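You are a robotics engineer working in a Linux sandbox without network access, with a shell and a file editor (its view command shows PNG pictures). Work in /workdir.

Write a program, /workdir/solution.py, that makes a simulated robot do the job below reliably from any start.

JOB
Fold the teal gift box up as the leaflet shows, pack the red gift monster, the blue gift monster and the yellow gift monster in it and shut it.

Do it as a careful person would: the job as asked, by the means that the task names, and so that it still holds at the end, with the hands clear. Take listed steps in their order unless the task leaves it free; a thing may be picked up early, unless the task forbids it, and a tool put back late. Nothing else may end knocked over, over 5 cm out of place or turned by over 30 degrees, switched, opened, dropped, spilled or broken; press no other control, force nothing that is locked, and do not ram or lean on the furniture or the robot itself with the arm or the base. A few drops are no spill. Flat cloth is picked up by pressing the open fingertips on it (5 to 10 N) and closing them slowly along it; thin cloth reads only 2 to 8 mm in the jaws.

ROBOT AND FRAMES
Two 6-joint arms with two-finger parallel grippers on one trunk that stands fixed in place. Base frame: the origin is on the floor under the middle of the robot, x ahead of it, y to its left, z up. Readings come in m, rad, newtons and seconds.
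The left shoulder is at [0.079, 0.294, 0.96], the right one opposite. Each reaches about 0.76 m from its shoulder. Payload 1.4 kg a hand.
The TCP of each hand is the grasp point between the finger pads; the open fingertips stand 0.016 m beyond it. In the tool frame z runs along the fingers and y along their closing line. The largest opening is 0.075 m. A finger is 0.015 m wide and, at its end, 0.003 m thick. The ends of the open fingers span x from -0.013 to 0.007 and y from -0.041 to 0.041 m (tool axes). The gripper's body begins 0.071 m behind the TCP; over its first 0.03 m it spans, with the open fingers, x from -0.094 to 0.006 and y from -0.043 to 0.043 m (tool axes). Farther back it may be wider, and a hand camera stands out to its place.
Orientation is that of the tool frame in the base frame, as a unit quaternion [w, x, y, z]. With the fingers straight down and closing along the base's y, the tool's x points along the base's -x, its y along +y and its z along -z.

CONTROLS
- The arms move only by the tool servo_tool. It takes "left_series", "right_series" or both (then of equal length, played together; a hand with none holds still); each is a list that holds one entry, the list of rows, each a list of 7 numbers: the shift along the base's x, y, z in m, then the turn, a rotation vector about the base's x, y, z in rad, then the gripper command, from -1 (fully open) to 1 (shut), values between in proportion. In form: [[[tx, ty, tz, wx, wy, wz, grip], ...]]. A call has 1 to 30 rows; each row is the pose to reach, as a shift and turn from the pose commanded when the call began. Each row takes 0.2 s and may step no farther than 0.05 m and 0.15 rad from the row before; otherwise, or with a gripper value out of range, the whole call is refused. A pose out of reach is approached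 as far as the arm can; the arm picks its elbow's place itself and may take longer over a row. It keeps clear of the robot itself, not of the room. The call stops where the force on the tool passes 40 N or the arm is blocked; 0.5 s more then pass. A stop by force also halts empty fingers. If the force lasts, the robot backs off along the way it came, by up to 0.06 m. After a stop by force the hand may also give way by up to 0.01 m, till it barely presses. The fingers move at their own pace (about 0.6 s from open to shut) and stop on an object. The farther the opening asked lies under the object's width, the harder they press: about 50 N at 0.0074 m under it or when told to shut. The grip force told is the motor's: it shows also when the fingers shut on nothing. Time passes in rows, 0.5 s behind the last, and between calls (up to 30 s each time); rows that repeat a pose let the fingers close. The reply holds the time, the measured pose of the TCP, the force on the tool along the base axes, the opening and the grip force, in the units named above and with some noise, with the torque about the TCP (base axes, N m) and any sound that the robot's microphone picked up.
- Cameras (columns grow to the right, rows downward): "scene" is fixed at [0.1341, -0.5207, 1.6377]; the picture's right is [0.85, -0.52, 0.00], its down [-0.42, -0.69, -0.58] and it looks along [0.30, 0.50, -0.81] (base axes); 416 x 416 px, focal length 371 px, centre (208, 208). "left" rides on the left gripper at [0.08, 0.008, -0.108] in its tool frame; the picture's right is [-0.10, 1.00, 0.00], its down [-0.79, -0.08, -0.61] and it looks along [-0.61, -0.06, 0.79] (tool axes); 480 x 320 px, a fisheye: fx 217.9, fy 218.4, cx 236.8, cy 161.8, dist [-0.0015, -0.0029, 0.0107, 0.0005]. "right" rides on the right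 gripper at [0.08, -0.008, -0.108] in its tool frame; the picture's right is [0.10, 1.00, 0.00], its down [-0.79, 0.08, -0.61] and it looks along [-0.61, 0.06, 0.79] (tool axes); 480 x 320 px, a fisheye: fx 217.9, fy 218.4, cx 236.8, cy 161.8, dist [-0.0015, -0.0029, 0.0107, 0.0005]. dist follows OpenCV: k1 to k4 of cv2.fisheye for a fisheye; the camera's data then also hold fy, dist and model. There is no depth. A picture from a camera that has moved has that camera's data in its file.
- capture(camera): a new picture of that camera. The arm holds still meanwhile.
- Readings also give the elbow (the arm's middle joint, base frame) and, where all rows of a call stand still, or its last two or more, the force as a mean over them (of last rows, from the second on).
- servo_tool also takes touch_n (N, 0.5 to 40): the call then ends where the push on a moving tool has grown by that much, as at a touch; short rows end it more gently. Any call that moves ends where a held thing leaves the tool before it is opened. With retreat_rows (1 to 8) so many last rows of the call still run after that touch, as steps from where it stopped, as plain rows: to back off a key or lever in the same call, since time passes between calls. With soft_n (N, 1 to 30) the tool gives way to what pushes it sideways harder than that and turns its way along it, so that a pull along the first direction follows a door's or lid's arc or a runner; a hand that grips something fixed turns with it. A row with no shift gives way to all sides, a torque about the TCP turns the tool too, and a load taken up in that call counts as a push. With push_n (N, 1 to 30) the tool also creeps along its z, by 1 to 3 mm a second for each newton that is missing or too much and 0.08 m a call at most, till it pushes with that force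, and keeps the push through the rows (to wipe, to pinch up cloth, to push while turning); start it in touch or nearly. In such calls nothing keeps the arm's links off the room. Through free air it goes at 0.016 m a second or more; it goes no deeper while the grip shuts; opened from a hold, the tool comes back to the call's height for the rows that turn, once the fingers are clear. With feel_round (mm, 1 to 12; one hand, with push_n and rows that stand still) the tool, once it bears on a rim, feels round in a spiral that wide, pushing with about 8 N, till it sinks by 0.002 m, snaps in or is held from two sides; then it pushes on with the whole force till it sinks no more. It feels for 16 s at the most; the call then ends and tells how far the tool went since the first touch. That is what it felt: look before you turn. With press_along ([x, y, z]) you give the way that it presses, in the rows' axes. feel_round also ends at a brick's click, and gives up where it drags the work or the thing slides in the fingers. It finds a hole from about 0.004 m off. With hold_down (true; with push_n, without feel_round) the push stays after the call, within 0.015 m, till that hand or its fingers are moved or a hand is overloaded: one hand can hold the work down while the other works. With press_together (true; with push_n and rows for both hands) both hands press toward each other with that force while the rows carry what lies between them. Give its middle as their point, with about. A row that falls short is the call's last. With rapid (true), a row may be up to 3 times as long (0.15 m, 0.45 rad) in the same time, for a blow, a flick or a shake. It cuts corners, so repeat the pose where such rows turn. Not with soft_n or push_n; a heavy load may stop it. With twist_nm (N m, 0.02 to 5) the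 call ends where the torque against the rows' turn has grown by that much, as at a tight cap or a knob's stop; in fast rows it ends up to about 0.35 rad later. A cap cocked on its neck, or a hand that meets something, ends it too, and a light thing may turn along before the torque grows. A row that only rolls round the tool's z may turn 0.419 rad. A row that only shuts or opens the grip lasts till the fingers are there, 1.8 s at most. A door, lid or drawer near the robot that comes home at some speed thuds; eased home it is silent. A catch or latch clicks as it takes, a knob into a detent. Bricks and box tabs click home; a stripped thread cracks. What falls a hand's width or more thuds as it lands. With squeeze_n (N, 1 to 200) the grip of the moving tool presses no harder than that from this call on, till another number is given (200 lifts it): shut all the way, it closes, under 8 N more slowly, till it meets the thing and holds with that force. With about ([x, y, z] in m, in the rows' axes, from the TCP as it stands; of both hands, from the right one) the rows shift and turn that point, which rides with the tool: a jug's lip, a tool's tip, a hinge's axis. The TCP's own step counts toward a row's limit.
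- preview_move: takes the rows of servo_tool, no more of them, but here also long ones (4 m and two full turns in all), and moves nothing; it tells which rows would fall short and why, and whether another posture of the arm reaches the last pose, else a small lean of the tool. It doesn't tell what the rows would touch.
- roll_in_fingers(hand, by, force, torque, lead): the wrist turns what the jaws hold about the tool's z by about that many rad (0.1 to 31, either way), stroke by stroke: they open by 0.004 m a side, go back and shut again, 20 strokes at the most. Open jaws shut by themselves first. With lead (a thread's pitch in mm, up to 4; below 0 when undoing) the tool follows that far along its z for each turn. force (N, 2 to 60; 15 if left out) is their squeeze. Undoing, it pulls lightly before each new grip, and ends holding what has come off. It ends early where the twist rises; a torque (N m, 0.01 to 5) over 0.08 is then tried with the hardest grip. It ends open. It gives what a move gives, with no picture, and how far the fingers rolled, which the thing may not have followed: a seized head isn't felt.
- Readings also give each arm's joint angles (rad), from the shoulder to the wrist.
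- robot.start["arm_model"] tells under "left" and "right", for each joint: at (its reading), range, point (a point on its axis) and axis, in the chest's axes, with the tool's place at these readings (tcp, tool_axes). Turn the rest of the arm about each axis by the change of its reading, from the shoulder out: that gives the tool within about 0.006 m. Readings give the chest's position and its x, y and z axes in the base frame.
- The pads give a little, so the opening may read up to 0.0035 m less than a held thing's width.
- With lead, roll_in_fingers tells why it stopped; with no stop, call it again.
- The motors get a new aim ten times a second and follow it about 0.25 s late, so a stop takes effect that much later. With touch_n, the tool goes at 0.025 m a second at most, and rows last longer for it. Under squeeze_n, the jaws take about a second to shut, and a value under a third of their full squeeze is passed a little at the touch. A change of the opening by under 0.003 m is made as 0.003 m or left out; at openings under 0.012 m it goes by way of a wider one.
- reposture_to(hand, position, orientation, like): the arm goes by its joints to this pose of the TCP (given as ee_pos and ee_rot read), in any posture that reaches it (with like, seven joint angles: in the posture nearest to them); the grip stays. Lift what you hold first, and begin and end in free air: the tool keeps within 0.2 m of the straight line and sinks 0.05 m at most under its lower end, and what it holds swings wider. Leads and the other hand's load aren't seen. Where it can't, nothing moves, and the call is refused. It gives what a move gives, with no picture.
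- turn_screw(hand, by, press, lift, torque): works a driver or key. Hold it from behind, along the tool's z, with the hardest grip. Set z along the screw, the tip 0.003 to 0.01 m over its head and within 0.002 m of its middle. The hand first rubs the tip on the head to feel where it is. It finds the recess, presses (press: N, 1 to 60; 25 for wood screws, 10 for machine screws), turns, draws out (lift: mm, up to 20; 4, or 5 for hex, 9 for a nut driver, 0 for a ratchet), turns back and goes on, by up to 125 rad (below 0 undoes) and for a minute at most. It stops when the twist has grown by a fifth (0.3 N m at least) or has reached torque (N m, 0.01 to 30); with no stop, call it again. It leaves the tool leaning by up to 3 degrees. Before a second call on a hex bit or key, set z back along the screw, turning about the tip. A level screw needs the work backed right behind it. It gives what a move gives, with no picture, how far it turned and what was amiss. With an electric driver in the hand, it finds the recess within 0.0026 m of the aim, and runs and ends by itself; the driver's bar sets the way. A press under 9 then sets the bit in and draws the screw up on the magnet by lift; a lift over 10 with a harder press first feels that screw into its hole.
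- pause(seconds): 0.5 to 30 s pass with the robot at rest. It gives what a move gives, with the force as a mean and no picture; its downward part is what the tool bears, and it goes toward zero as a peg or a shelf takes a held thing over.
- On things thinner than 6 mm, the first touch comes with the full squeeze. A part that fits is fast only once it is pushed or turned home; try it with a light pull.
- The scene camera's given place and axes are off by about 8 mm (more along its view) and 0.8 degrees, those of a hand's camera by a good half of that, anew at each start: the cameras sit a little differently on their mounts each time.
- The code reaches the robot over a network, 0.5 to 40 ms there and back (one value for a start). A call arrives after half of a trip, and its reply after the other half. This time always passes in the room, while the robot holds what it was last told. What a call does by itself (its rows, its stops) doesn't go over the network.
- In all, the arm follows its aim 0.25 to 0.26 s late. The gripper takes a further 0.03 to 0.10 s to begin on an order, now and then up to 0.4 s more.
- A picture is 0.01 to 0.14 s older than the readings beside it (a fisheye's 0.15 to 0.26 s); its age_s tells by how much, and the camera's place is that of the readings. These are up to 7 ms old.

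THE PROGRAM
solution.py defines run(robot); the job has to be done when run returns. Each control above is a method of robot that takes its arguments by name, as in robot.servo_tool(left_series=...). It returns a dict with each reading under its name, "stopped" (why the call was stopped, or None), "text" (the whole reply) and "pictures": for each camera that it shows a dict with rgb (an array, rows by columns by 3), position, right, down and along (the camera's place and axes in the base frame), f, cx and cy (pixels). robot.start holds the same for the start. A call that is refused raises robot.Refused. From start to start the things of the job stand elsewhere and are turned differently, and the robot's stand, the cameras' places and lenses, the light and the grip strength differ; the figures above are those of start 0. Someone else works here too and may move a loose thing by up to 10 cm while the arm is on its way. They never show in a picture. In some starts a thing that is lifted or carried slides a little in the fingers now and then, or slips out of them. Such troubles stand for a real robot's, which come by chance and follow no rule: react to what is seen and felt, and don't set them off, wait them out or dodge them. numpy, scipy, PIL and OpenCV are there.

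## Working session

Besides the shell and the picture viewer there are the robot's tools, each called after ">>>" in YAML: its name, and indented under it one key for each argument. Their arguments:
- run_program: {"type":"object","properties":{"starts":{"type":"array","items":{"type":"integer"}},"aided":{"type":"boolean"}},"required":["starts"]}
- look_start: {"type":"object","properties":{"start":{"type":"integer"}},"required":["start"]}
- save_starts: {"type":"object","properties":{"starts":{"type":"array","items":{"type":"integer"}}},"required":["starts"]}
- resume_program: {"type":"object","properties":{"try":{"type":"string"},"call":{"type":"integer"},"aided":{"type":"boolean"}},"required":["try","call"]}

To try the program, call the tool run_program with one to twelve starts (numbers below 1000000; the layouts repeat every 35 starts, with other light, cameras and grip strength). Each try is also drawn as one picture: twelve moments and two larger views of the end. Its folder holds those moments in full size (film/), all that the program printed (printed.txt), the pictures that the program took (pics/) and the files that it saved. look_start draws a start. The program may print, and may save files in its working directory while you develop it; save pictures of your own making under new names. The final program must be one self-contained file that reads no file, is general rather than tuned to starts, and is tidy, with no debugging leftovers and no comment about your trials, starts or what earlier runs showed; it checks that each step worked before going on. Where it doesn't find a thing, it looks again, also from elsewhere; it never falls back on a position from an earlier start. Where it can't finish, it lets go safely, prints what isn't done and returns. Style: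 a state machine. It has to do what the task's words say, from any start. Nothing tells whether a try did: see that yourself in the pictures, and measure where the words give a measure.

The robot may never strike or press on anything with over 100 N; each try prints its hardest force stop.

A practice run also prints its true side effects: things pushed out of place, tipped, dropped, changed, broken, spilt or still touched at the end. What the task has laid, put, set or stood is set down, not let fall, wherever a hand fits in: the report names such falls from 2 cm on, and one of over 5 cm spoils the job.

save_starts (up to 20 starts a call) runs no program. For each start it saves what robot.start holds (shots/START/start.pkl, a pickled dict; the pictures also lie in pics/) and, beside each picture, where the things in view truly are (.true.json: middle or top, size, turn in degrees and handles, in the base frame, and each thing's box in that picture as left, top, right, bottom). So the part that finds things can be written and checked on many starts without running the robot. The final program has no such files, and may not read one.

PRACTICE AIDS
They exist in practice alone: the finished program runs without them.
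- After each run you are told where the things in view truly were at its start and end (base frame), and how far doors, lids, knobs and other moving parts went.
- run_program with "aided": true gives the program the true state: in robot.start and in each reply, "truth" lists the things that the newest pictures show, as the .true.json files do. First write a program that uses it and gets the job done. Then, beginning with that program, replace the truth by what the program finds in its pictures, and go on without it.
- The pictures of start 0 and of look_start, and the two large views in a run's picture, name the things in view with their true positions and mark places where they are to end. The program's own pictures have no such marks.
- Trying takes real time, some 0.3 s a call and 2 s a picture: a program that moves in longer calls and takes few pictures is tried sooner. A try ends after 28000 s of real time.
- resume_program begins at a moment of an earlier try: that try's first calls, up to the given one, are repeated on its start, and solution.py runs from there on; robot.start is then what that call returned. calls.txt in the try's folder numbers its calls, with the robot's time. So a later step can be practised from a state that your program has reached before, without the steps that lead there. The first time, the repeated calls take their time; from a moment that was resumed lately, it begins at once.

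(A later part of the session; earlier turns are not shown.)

```bash
cd /workdir; ls; wc -l src/*.py; diff -rq src old/src_100; cat build.sh
```

```text
build.sh
build_final.py
dev.py
dry.py
ed.py
f.sh
lg.py
o.sh
old
pics
runs
s.sh
sheet.py
shots
solution.py
src
st.sh
start0
tmp
view.py
x.sh
   114 src/a_geom.py
   296 src/b_arm.py
   126 src/c_box.py
   206 src/d_sight.py
   226 src/e_eyes.py
   136 src/f_table.py
   885 src/g_job.py
     8 src/h_run.py
   110 src/z_dev.py
  2107 total
cd /workdir; cat src/[a-z]_*.py | grep -v '# final$' > solution.py; python3 -c "import ast;ast.parse(open('solution.py').read())"
```

```bash
cd /workdir; sed -n 1,420p src/g_job.py
```

```text
# ---------------------------------------------------------------- the job


def rest(most):
    """The angle to which a crease springs back from the most that it was bent."""
    return max(0.0, 0.61 * most - 10)


def crease(B, name, s):
    """A frame on the crease of a panel that hangs on the flat part of the box, with the panel toward s times x."""
    _, (x, y), out, _ = PANELS[name]
    return B.sub(rot(z=np.degrees(np.arctan2(s * out[1], s * out[0]))), (x, y + 12 * ("wing" in name), MID))


def swung(s, angle, r, off=0):
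    """In a crease's frame, the place r from the crease and off behind the panel."""
    return s * (r * cos(angle) + off * sin(angle)), 0, r * sin(angle) - off * cos(angle)


# The stages of the job: where the box usually stands for each, and its steps.
STAGES = {(428, 125, -83): ("raise_sides", "press_side", "turn_ear", "fold_ear"),
          (428, 125, -84): ("tip_forward", "front_wall", "seat"),
          (340, 120, -90): ("raise_wing left", "press_wing left"),
          (340, 125, -90): ("raise_wing right", "press_wing right"),
          (400, 50, 0): ("back_wall", "lid_flap", "pack", "shut", "press_lid")}


def stage_of(step):
    return next((place for place, steps in STAGES.items() if " ".join(step).startswith(steps)), None)


WHY = []  # dev


SPOTS = np.array([(-39, 30, 0), (39, 30, 0), (0, -12, 0)])    # for the monsters, clear of the wings and the flap
LIGHT_SQUEEZE, FULL_SQUEEZE = 10, 200
CREASING = 12    # rows for which a side is held down; a crease sets with time


class Job(Seer):
    """The state machine. Each state is a method; "inspect" follows every one that names no other, and checks its work."""

    def __init__(self, robot):
        super().__init__(robot)
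        self.stage, self.goal, self.dragged_to, self.leeway, self.lean = None, None, None, 0, 0
        self.tucked, self.latched, self.tries = frozenset(), False, Counter()

    def hands(self, name):
        """This hand and the other."""
        return self.arms[::1 if name == "left" else -1]

    def step(self, state, *about):
        return getattr(self, state)(*about) or ("inspect",)

    def advance(self, state):
        """Runs one state and gives the next."""
        self.tries[state] += state != ("inspect",)
        if self.tries[state] > {"push": 25, "drag": 30}.get(state[0], 8):
            return "give_up",
        try:
            return self.step(*state)
        except (Halt, self.robot.Refused, ValueError) as trouble:
            print("   HALT", self.robot.n, trouble, traceback.format_exc() * isinstance(trouble, ValueError))  # dev
            print(f"The step '{' '.join(state)}' was broken off: {trouble}")  # final
            self.tries[state] += state == ("inspect",)
            self.back_off()
            return ("inspect",) if self.table else ("survey",)

    def give_up(self):
        self.back_off()
        left = [colour for colour in COLOURS if colour not in self.packed]
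        print(f"Not done: the step '{' '.join(self.todo())}' and all that follow it; not packed: {', '.join(left) or 'none'}; the box is not shut.")

    def rep(self, tag, *arms, **k):
        self.robot and rep(self, tag, *arms, **k)

    def note(self, *a):
        note(self, *a)

    def note_monsters(self):
        note_monsters(self)

    def back_off(self):
        """Lets go and draws both hands back along their fingers, then up."""
        for arm in self.arms:
            arm.relax()
        for back, up in (0, 0), (40, 15), (20, 90):
            paths = {}
            for arm in self.arms:
                tool, gap = arm.pose(arm.goal), max(arm.gap, (OPEN if arm.opening < 20 else 56) * (arm.opening > 1))
                ways = [Way(WORLD, tool((0, 0, 16 - k * back)) + (0, 0, up), tool.R, gap, slack=30, stay=2 * (not up), escape=not k or not up) for k in (1, 0)]
                if tool.p[2] < TABLE + 190:
                    paths[arm] = next((way for way in ways if arm.can([way])), [])
            with suppress(Halt, self.robot.Refused):
                self.move(paths, **({"squeeze_n": FULL_SQUEEZE} if up else {}))

    def todo(self):
        """The first step that is not done."""
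        angles, hands = self.box.angles, ("left", "right")
        if not self.latched:
            steps = [(("raise_sides",), min(angles["left side"], angles["right side"]) < 25)]
            for hand in hands:
                again = self.tries["press_side", hand] == 1 and not self.tries["turn_ear", "left", "front"]
                steps += [(("press_side", hand), angles[hand + " side"] < (84 if again else 74))]
            for hand, (end, least) in product(hands, (("front", 15), ("back", -55))):
                ear = angles[f"{hand} {end} ear"]
                steps += [(("turn_ear", hand, end), ear < least), (("fold_ear", hand, end), (hand, end) not in self.tucked or ear < 40)]
            undone = angles["front wall"] < 80 or self.tries["seat",] >= self.tries["front_wall",]
            steps += [(("tip_forward",), angles["front wall"] < 14), (("front_wall",), undone), (("seat",), True)]
        elif angles["back wall"] < 22:
            steps = [((step, hand), angles[hand + " lid wing"] < enough) for hand in hands for step, enough in (("raise_wing", 25), ("press_wing", 85))]
            steps += [(("back_wall",), True)]
        else:
            steps = [(("lid_flap",), angles["lid flap"] < 40)] + [(("pack", colour), colour not in self.packed) for colour in COLOURS]
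            steps += [(("shut",), angles["back wall"] + angles["lid"] < 150), (("press_lid",), angles["back wall"] + angles["lid"] < 176), (("done",), True)]
        return next(step for step, open_yet in steps if open_yet)

    def rehearse(self, step):
        """A twin that has been through this step, with the hands as upright as their reach allows; or None."""
        if self.table.overhang(self.box, "front wall" if step[0] == "tip_forward" else "base") > 45 * ("wing" in step[0]) + 8 * bool(self.robot):
            return None
        for lean in 0, 0.5, 1:
            twin = self.twin()
            twin.lean = lean
            try:
                twin.step(*step)
                twin.box = twin.hoped
                twin.to_lookout(self.LOOKOUTS[0])
                return twin
            except Halt as e:
                WHY.append((step, str(e)))

    def workable(self, place):
        """Whether the steps of this stage can be done with the box at that place."""
        twin, stage = self.twin(), stage_of(self.todo())
        twin.box = twin.hoped = self.box.moved(place)
        while twin and stage_of(twin.todo()) == stage:
            twin = twin.rehearse(twin.todo())
        return bool(twin)

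    def best_place(self, elsewhere=False):
        """The workable place with room round it that is nearest to the usual one for this stage."""
        shifts = np.array(list(product(range(-60, 91, 15), range(-40, 161, 15), range(-20, 41, 10))))
        places = stage_of(self.todo()) + shifts
        stretch = (norm(places[:, :2] - self.right.shoulder) - 570).clip(0)
        costs = norm(shifts * (1, 0.7, 1.5)) + 2 * stretch + self.table.crowding(self.box, places)
        costs += 150 * elsewhere * (norm((places - self.box.place) * (1, 1, 3)) < 45)
        found = []
        for _ in range(500):
            i = costs.argmin()
            if found and (costs[i] > min(found)[0] or len(found) > 7):
                break
            if self.workable(places[i]):
                misses = sum(not self.workable(places[i] + off) for off in ((9, 9, 2), (-9, -9, -2), (-9, 9, -2), (9, -9, 2)))
                found.append((costs[i] + 35 * misses + 40 * (misses > 0), i))
            costs[i] = np.inf
            costs[norm((places - places[i]) / (12, 50, 15)) < 1] *= 1.15
        if not found:
            raise Halt("there is no room to go on")
        return places[min(found)[1]]

    def inspect(self):
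        """Looks at the box and chooses the next step; the box is moved first if it lies badly for that."""
        self.look()
        if self.box.angles["front wall"] < 70:
            self.latched, self.clicks = False, 0
        step = self.todo()
        if step[0] == "done":
            return step
        if stage_of(step) != self.stage:
            self.stage, self.goal, self.leeway = stage_of(step), self.best_place(), 33
        if self.tries[step] in (2, 4) and self.box.angles["back wall"] < 22:    # a step that keeps failing is tried at another place
            self.tries[step] += 1
            self.goal, self.leeway = self.best_place(elsewhere=True), 25
        off = self.box.place - self.goal
        if np.hypot(norm(off[:2]), 3 * wrap(off[2])) < self.leeway or self.box.angles["back wall"] + self.box.angles["lid"] > 70:
            twin = self.rehearse(step)
            if twin:
                self.lean, self.leeway, self.dragged_to = twin.lean, max(self.leeway, 55), None
                return ("study",) if self.sightings else step
            self.goal = self.best_place(elsewhere=norm(off[:2]) < 14)
        self.leeway += 2
        return ("push",) if self.box.angles["left side"] < 25 else ("drag",)

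    # ------------------------------------------------------------ getting to know the table

    def survey(self):
        """Looks from several sides, to find the blank, the cameras' errors and what else is on the table."""
        L, R = self.arms
        if not self.sightings:
            self.sight_blank([eye.picture(self.robot.start, self.arms) for eye in self.eyes])
        for left, right in (((5, 10, -70, 240, 0), (-10, 10, 70, 240, 0)), ((30, 5, 0, 210), (-35, 10, 0, 210)),
                            ((10, 40, 55, 190), (-30, 35, -55, 200)), ((40, 25, -40, 170), (-45, 5, 20, 200))):
            middle = np.clip(self.box.frame((0, 60, 0)), (380, 80, 0), (500, 250, TABLE))
            aside = np.interp(right[0], (-30, -10), (middle[1] - 110, -130))
            with suppress(Halt):
                self.move({L: self.gaze(L, middle + (0, 50, 0), *left), R: self.gaze(R, np.r_[middle[0], aside, TABLE], *right)})
                self.sight_blank(self.capture(L, R, scene=True))
        if len(self.sightings) < 3:
            return "survey",
        calibrate(self.eyes, self.sightings)
        self.box = self.hoped = self.sightings[-1][0]
        self.table = Table([picture for _, pictures in self.sightings for picture in pictures], self.box)
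        L.table = R.table = self.table
        print("table", vars(self.table))  # dev
        if self.table.tray is None:
            self.table = None
            return "survey",

    def study(self):
        """Calibrates the hands on the flat blank, in postures like those of the work."""
        L, R = self.arms
        for left, right in (((50, 15, 0, 130), (-50, 15, 0, 130)), ((15, 0, -85, 150), (-15, 5, 70, 150)), ((10, -10, 10, 130), (-15, 0, -20, 130)),
                            ((15, 35, 60, 150), (-25, 35, -50, 150)), ((60, 30, -15, 150), (-60, 25, 15, 150))):
            with suppress(Halt):
                self.move({arm: self.gaze(arm, self.box.frame((110 * arm.side, 20, 0)), *view) for arm, view in ((L, left), (R, right))})
                self.sight_blank(self.capture(L, R))
        calibrate(self.eyes, self.sightings)
        self.note("calibrated", self.sightings[-1][0], [])
        self.box = self.hoped = self.sightings[-1][0]
        self.sightings = []

    # ------------------------------------------------------------ moving the box

    @staticmethod
    def park(arm):
        """Where this hand is out of the other one's way."""
        return Way(WORLD, (330, 50 - 330 * arm.side, 940), aim(yaw=-90), step=46)

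    def nearest(self, point):
        """The arms, the one on this point's side first."""
        return self.arms[::1 if point[1] > 0 else -1]

    def push(self):
        """A fingertip on the table pushes the flat blank toward its goal."""
        def tip(arm, at, high=0, **k):
            x, y = at[:2] - arm.shoulder
            R = aim(0, np.interp(np.hypot(x, y), (250, 330, 430, 540, 610), (-20, -8, 0, 20, 40)), 0, np.degrees(np.arctan2(y, x)) - 90)
            return Way(WORLD, (*at[:2], TABLE + high), R, 0, slack=15, **k)

        def ways(arm, push, steps, level=0):
            down, places = placed(self.box.place, LANDINGS[push]), placed(self.box.place, PUSHED[push, :steps + 1])
            tips = placed(places, CONTACTS[push])
            along = unit(np.diff([down, *tips], axis=0) * (1, 1, 0))
            return ([tip(arm, down, 70), tip(arm, down, 20, step=25), tip(arm, down, step=6), tip(arm, down, push=(0, 0, -2.5), rows=2)]
                    + [tip(arm, at, level, push=3 * way - (0, 0, 2.5), step=18) for at, way in zip(tips, along)]
                    + [tip(arm, tips[-1], level, rows=3), tip(arm, tips[-1] - 5 * along[-1], 15), tip(arm, tips[-1], 80)])
        pushes = self.table.pushes(self.box, self.goal, [arm.shoulder for arm in self.arms])
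        arm, push, steps = self.first_able(ways, ((arm, push, steps) for push, steps in pushes[:40] for arm in self.nearest(placed(self.box.place, LANDINGS[push]))))
        self.move({other: self.park(other) for other in self.arms if other is not arm})
        self.ready({arm: ways(arm, push, steps)[0]})
        self.expect(place=placed(self.box.place, PUSHED[push, steps]))
        self.move({arm: ways(arm, push, steps)[1:4]})
        self.rep(f"down {CONTACTS[push]} {PUSHED[push, steps].round()} -> {self.hoped.place.round()} goal {self.goal}", arm)
        path = ways(arm, push, steps, arm.pose()((0, 0, 16))[2] - TABLE)
        self.move({arm: path[4:-3]})
        self.rep("pushed", arm)
        self.move({arm: path[-3:]})

    @staticmethod
    def first_able(ways, choices):
        """The first of the choices, each led by an arm, whose ways that arm can go."""
        for choice in choices:
            if choice[0].can(ways(*choice)):
                return choice
        raise Halt("neither hand can get at it")

    def drag(self):
        """A hand takes a wall from above and drags the box toward its goal: a side, or the front if the lid stands in the way."""
        def ways(arm, s, pitch, roll, share, slack=1):
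            name = "left side" if s < 0 else "right side"
            angle = 91 if self.latched else self.box.angles[name]
            wall = self.box.frame.inverse() @ self.box.panel(name, angle)

            def grip(place, out=0, **k):
                at, R = (wall((s * (89 + 25 + out), 0, MID)), aim(-s * (90 - angle), pitch, roll)) if s else ((0, -70, 32 + out), aim(0, pitch, roll, -90))
                return Way(on_table(*place), at, R, slack=slack, **k)
            places = route[:max(2, int(len(route) * share))] + self.box.place - route[0]
            return ([grip(places[0], 65, gap=36), grip(places[0], step=15), grip(places[0], gap=0, stay=2)] + [grip(place) for place in places[1:]]
                    + [grip(places[-1], stay=1), grip(places[-1], gap=36, stay=2), grip(places[-1], 70)])
        missed = (self.goal - self.box.place) * (self.goal is self.dragged_to and norm(self.goal - self.box.place) < 25)
        route, lid_up = self.table.route(self.box, self.goal + 0.7 * missed), self.box.angles["lid"] > 20
        choice = self.first_able(ways, ((arm, s, pitch, roll, share) for share in (1, 0.6, 0.3) for pitch in (0, 15, -15, 30)
                                        for arm in self.arms for s in ([0] if lid_up else [arm.side, -arm.side]) for roll in (0, 180)))
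        arm, share = choice[0], choice[-1]
        self.move({other: self.park(other) for other in self.arms if other is not arm})
        self.ready({arm: ways(*choice)[0]})
        self.expect(place=route[max(2, int(len(route) * share)) - 1])
        path = ways(*choice, slack=10)
        self.move({arm: path[1:3]})
        self.rep(f"taken {choice[1:]} -> {self.hoped.place.round()}", arm)
        self.gripped(arm)
        self.move({arm: path[3:-2]}, laden=True)
        self.settle(arm, within=6, tries=1)
        self.rep("dragged", arm)
        self.dragged_to = self.goal
        self.move({arm: path[-2:]})

    # ------------------------------------------------------------ sides and ears

    def scoop(self):
        """The left hand gets the flat blank's edge between its fingers. One pad lifts the edge by its corner, while
        the right hand holds the blank; it then turns so that its other corner goes under."""
        L, R = self.arms
        B, holder, corner = self.box.frame, aim(-30, 12), (-6, 0, 16)

        def pad(at, tilt, pitch, yaw, push=0, down=0, **k):
            return Way(B, at, aim(tilt, pitch, 0, yaw), OPEN, 1, (push, 0, -down), corner, **k)
        B = self.ready({L: pad((-152, 6, 30), 5, -4, -8), R: Way(B, (120, 0, 30), holder, 0)})
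        self.move({R: [Way(B, (120, 6, 3), holder, step=6), Way(B, (120, 6, 3), holder, push=(0, 0, -18), rows=3)],
                   L: [pad((-150, 6, 0), 5, -4, -8, 0, 1, step=6, stay=2), pad((-138, 6, 0), 5, -4, -8, 7, 2, rows=4)]})
        self.rep("push", L, R)
        c = B.local(L.pose()((-6, OPEN / 2, 16))) + (0, 0, 21)
        for way in [pad(c, 5, -4, -8, 7, rows=6), pad(c, 5, 35, -8, 7, turn=5), pad(c, 15, 35, 4, 6, turn=5), pad(c, 32, 35, 4, 4.3, turn=5), pad(c, 49, 35, 2, 3, turn=5),
                    pad(c + (10, 0, -3), 57, 29, 0, 1, turn=5), pad(c + (22, 0, -6), 64, 15, 0, turn=5)]:
            self.move({L: way})
            self.rep(f"scoop {B.local(L.pose()((-6, OPEN / 2, 16))).round()}", L)
        self.move({L: Way(L.pose(L.goal), (0, 0, 16), EYE, 0, rows=4)}, hold=2)
        self.rep("grip", L)
        self.gripped(L)
        self.move({R: [Way(B, (120, 6, 10), holder, rows=3), Way(B, (190, 0, 110), aim(-45, 15), OPEN)]})
        self.move({L: Way(B, (-106, 0, 50), aim(64, 15), step=15)}, laden=True)

    def raise_sides(self):
        """The left hand lifts the blank by one side, the right hand takes the other, and both bend them up."""
        L, R = self.arms
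        slant, bent = {L: 15, R: 25 + 15 * self.lean}, self.box.angles["left side"]

        def on_side(arm, angle, high=0, r=0, **k):
            r = r + 20 + 3 * arm.side
            return Way(self.box.frame, (arm.side * (89 + r * cos(angle)), 0, high + MID + r * sin(angle)), aim(-arm.side * (90 - angle), slant[arm]), **k)
        if bent < 25:
            self.scoop()
            bent = 0
        else:
            self.ready({L: on_side(L, bent, r=70, gap=30)})
            self.move({L: [on_side(L, bent, step=15), on_side(L, bent, gap=0, stay=2)]})
            self.gripped(L)
        B, under = self.box.frame, aim(-64, slant[R])
        self.expect({"left side": 46, "right side": 46})
        self.move({L: on_side(L, bent + 10, 130, step=15), R: Way(B, (170, 0, 63), under, OPEN, -1)}, laden=True)
        self.move({R: Way(B, (108, 0, 33), under, OPEN, -1, step=15)})
        self.rep("under", L, R)
        self.move({L: on_side(L, bent + 18, 45, step=12), R: on_side(R, 26, 45, finger=-1, step=4)})
        self.rep("level", L, R)
        self.move({L: on_side(L, bent + 26, 45, rows=4), R: on_side(R, 26, 45, gap=0, finger=-1, rows=5)}, hold=2)
        self.rep("grip", L, R)
        first = {L: bent + 26, R: 26}
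        self.move({arm: [on_side(arm, first[arm] + (89 - first[arm]) * k, 45 * min(1, 1.6 * (1 - k))) for k in np.linspace(0.1, 1, 10)] for arm in self.arms}, hold=6)
        self.rep("both", L, R)
        self.move({arm: [on_side(arm, angle) for angle in np.linspace(82, 54, 5)] + [on_side(arm, 50, gap=30, rows=2), on_side(arm, 50, r=55)] for arm in self.arms})

    @staticmethod
    def gripped(arm, least=1):
        if arm.opening < least:
            raise Halt(f"the {arm.name} hand is empty")

    def beside(self, arm):
        """Where and how the other hand holds the base down while this one works on its side."""
        return (-arm.side * 25, 0), aim(arm.side * 35, 15 + 20 * self.lean * (arm.side < 0))

    def hover(self, at, R):
        return Way(self.box.frame, (*at, CARD + 65), R, 0)

    def hold(self, at, R, force=12):
        B, at = self.box.frame, np.array([*at, CARD])
        return [Way(B, at + (0, 0, 22), R, step=25), Way(B, at, R, step=6), Way(B, at, R, push=(0, 0, -force), rows=3)]

    @staticmethod
    def let_go(arm):
        f = arm.pose(arm.goal)
        return [Way(WORLD, f((0, 0, 16)), f.R, rows=2), Way(WORLD, f((0, 0, 16)) + (0, 0, 75), f.R)]

    def insist(self, arm, way, along, beyond=0):
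        """Pushes ever harder along this direction, till the hand is so far beyond the way-point."""
        for more in 0.5, 0.6, 0.8, 1:
            if self.robot and -arm.error() @ along < beyond:
                way.push = way.push + more * along
                self.move({arm: way}, hold=1)
                self.rep("insisted", arm)

    def press_side(self, hand):
        """Presses a side far over, so that it springs back to upright."""
        arm, other = self.hands(hand)
        s, name, r, top = arm.side, hand + " side", 37, 160
        start, spot = self.box.angles[name], self.beside(arm)

        def at(angle, r=r, off=0, force=0, **k):
            B, push = self.box.frame, force * np.array([-s * sin(angle), 0, cos(angle)]) - (0, 0, force / 4)
            return Way(B, B.local(self.box.panel(name, angle)((s * (89 + r), 0, -off))), aim(-s * 48, 15 + 15 * self.lean * (s > 0)), 30, -s, push, **k)
        B = self.ready({other: self.hover(*spot), arm: at(start, 80, 10)})
        self.expect({name: 86, hand + " front ear": -35, hand + " back ear": -35})
        self.move({other: self.hold(*spot), arm: at(start, r, 8, step=15)})
        self.rep("ready", arm, other)
        self.move({arm: [at(a, force=min(5 + (a - 60) / 40, 0.15 * (a - start))) for a in np.linspace(start, 135, 10)]})
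        self.rep("135", arm)
        force = 7
        for _ in range(5):
            self.move({arm: at(top, force=force, rows=2)})
            x, _, z = B.local(arm.pose()((0, -s * arm.opening / 2, 16)))
            angle = np.degrees(np.arctan2(z - MID - 2.5, s * x - 89)) % 360
            self.rep(f"top {angle:.0f}", arm)
            if angle > top - 2:
                break
            force += min(4, 0.8 + 0.2 * (top - angle))
        self.move({arm: at(top, force=force + 3, rows=3, stay=CREASING)})
        self.rep("held", arm)
        self.move({arm: [at(a, force=max(0, a - 90) / 12) for a in np.linspace(145, 82, 7)] + [at(78, 80, 10)], other: []})
        self.move({other: self.let_go(other)})

    def turn_ear(self, hand, which):
        """Takes an ear from above and turns it in, past the angles at which a finger's push would jam it against the table."""
        arm, other = self.hands(hand)
        s, end, side, ear = arm.side, -1 if which == "front" else 1, hand + " side", f"{hand} {which} ear"
        stand, start, spot = self.box.angles[side], self.box.angles[ear], self.beside(arm)

        def ways(arm, top, pitch, roll, slack=3):
            def grip(angle, high=0, **k):
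```

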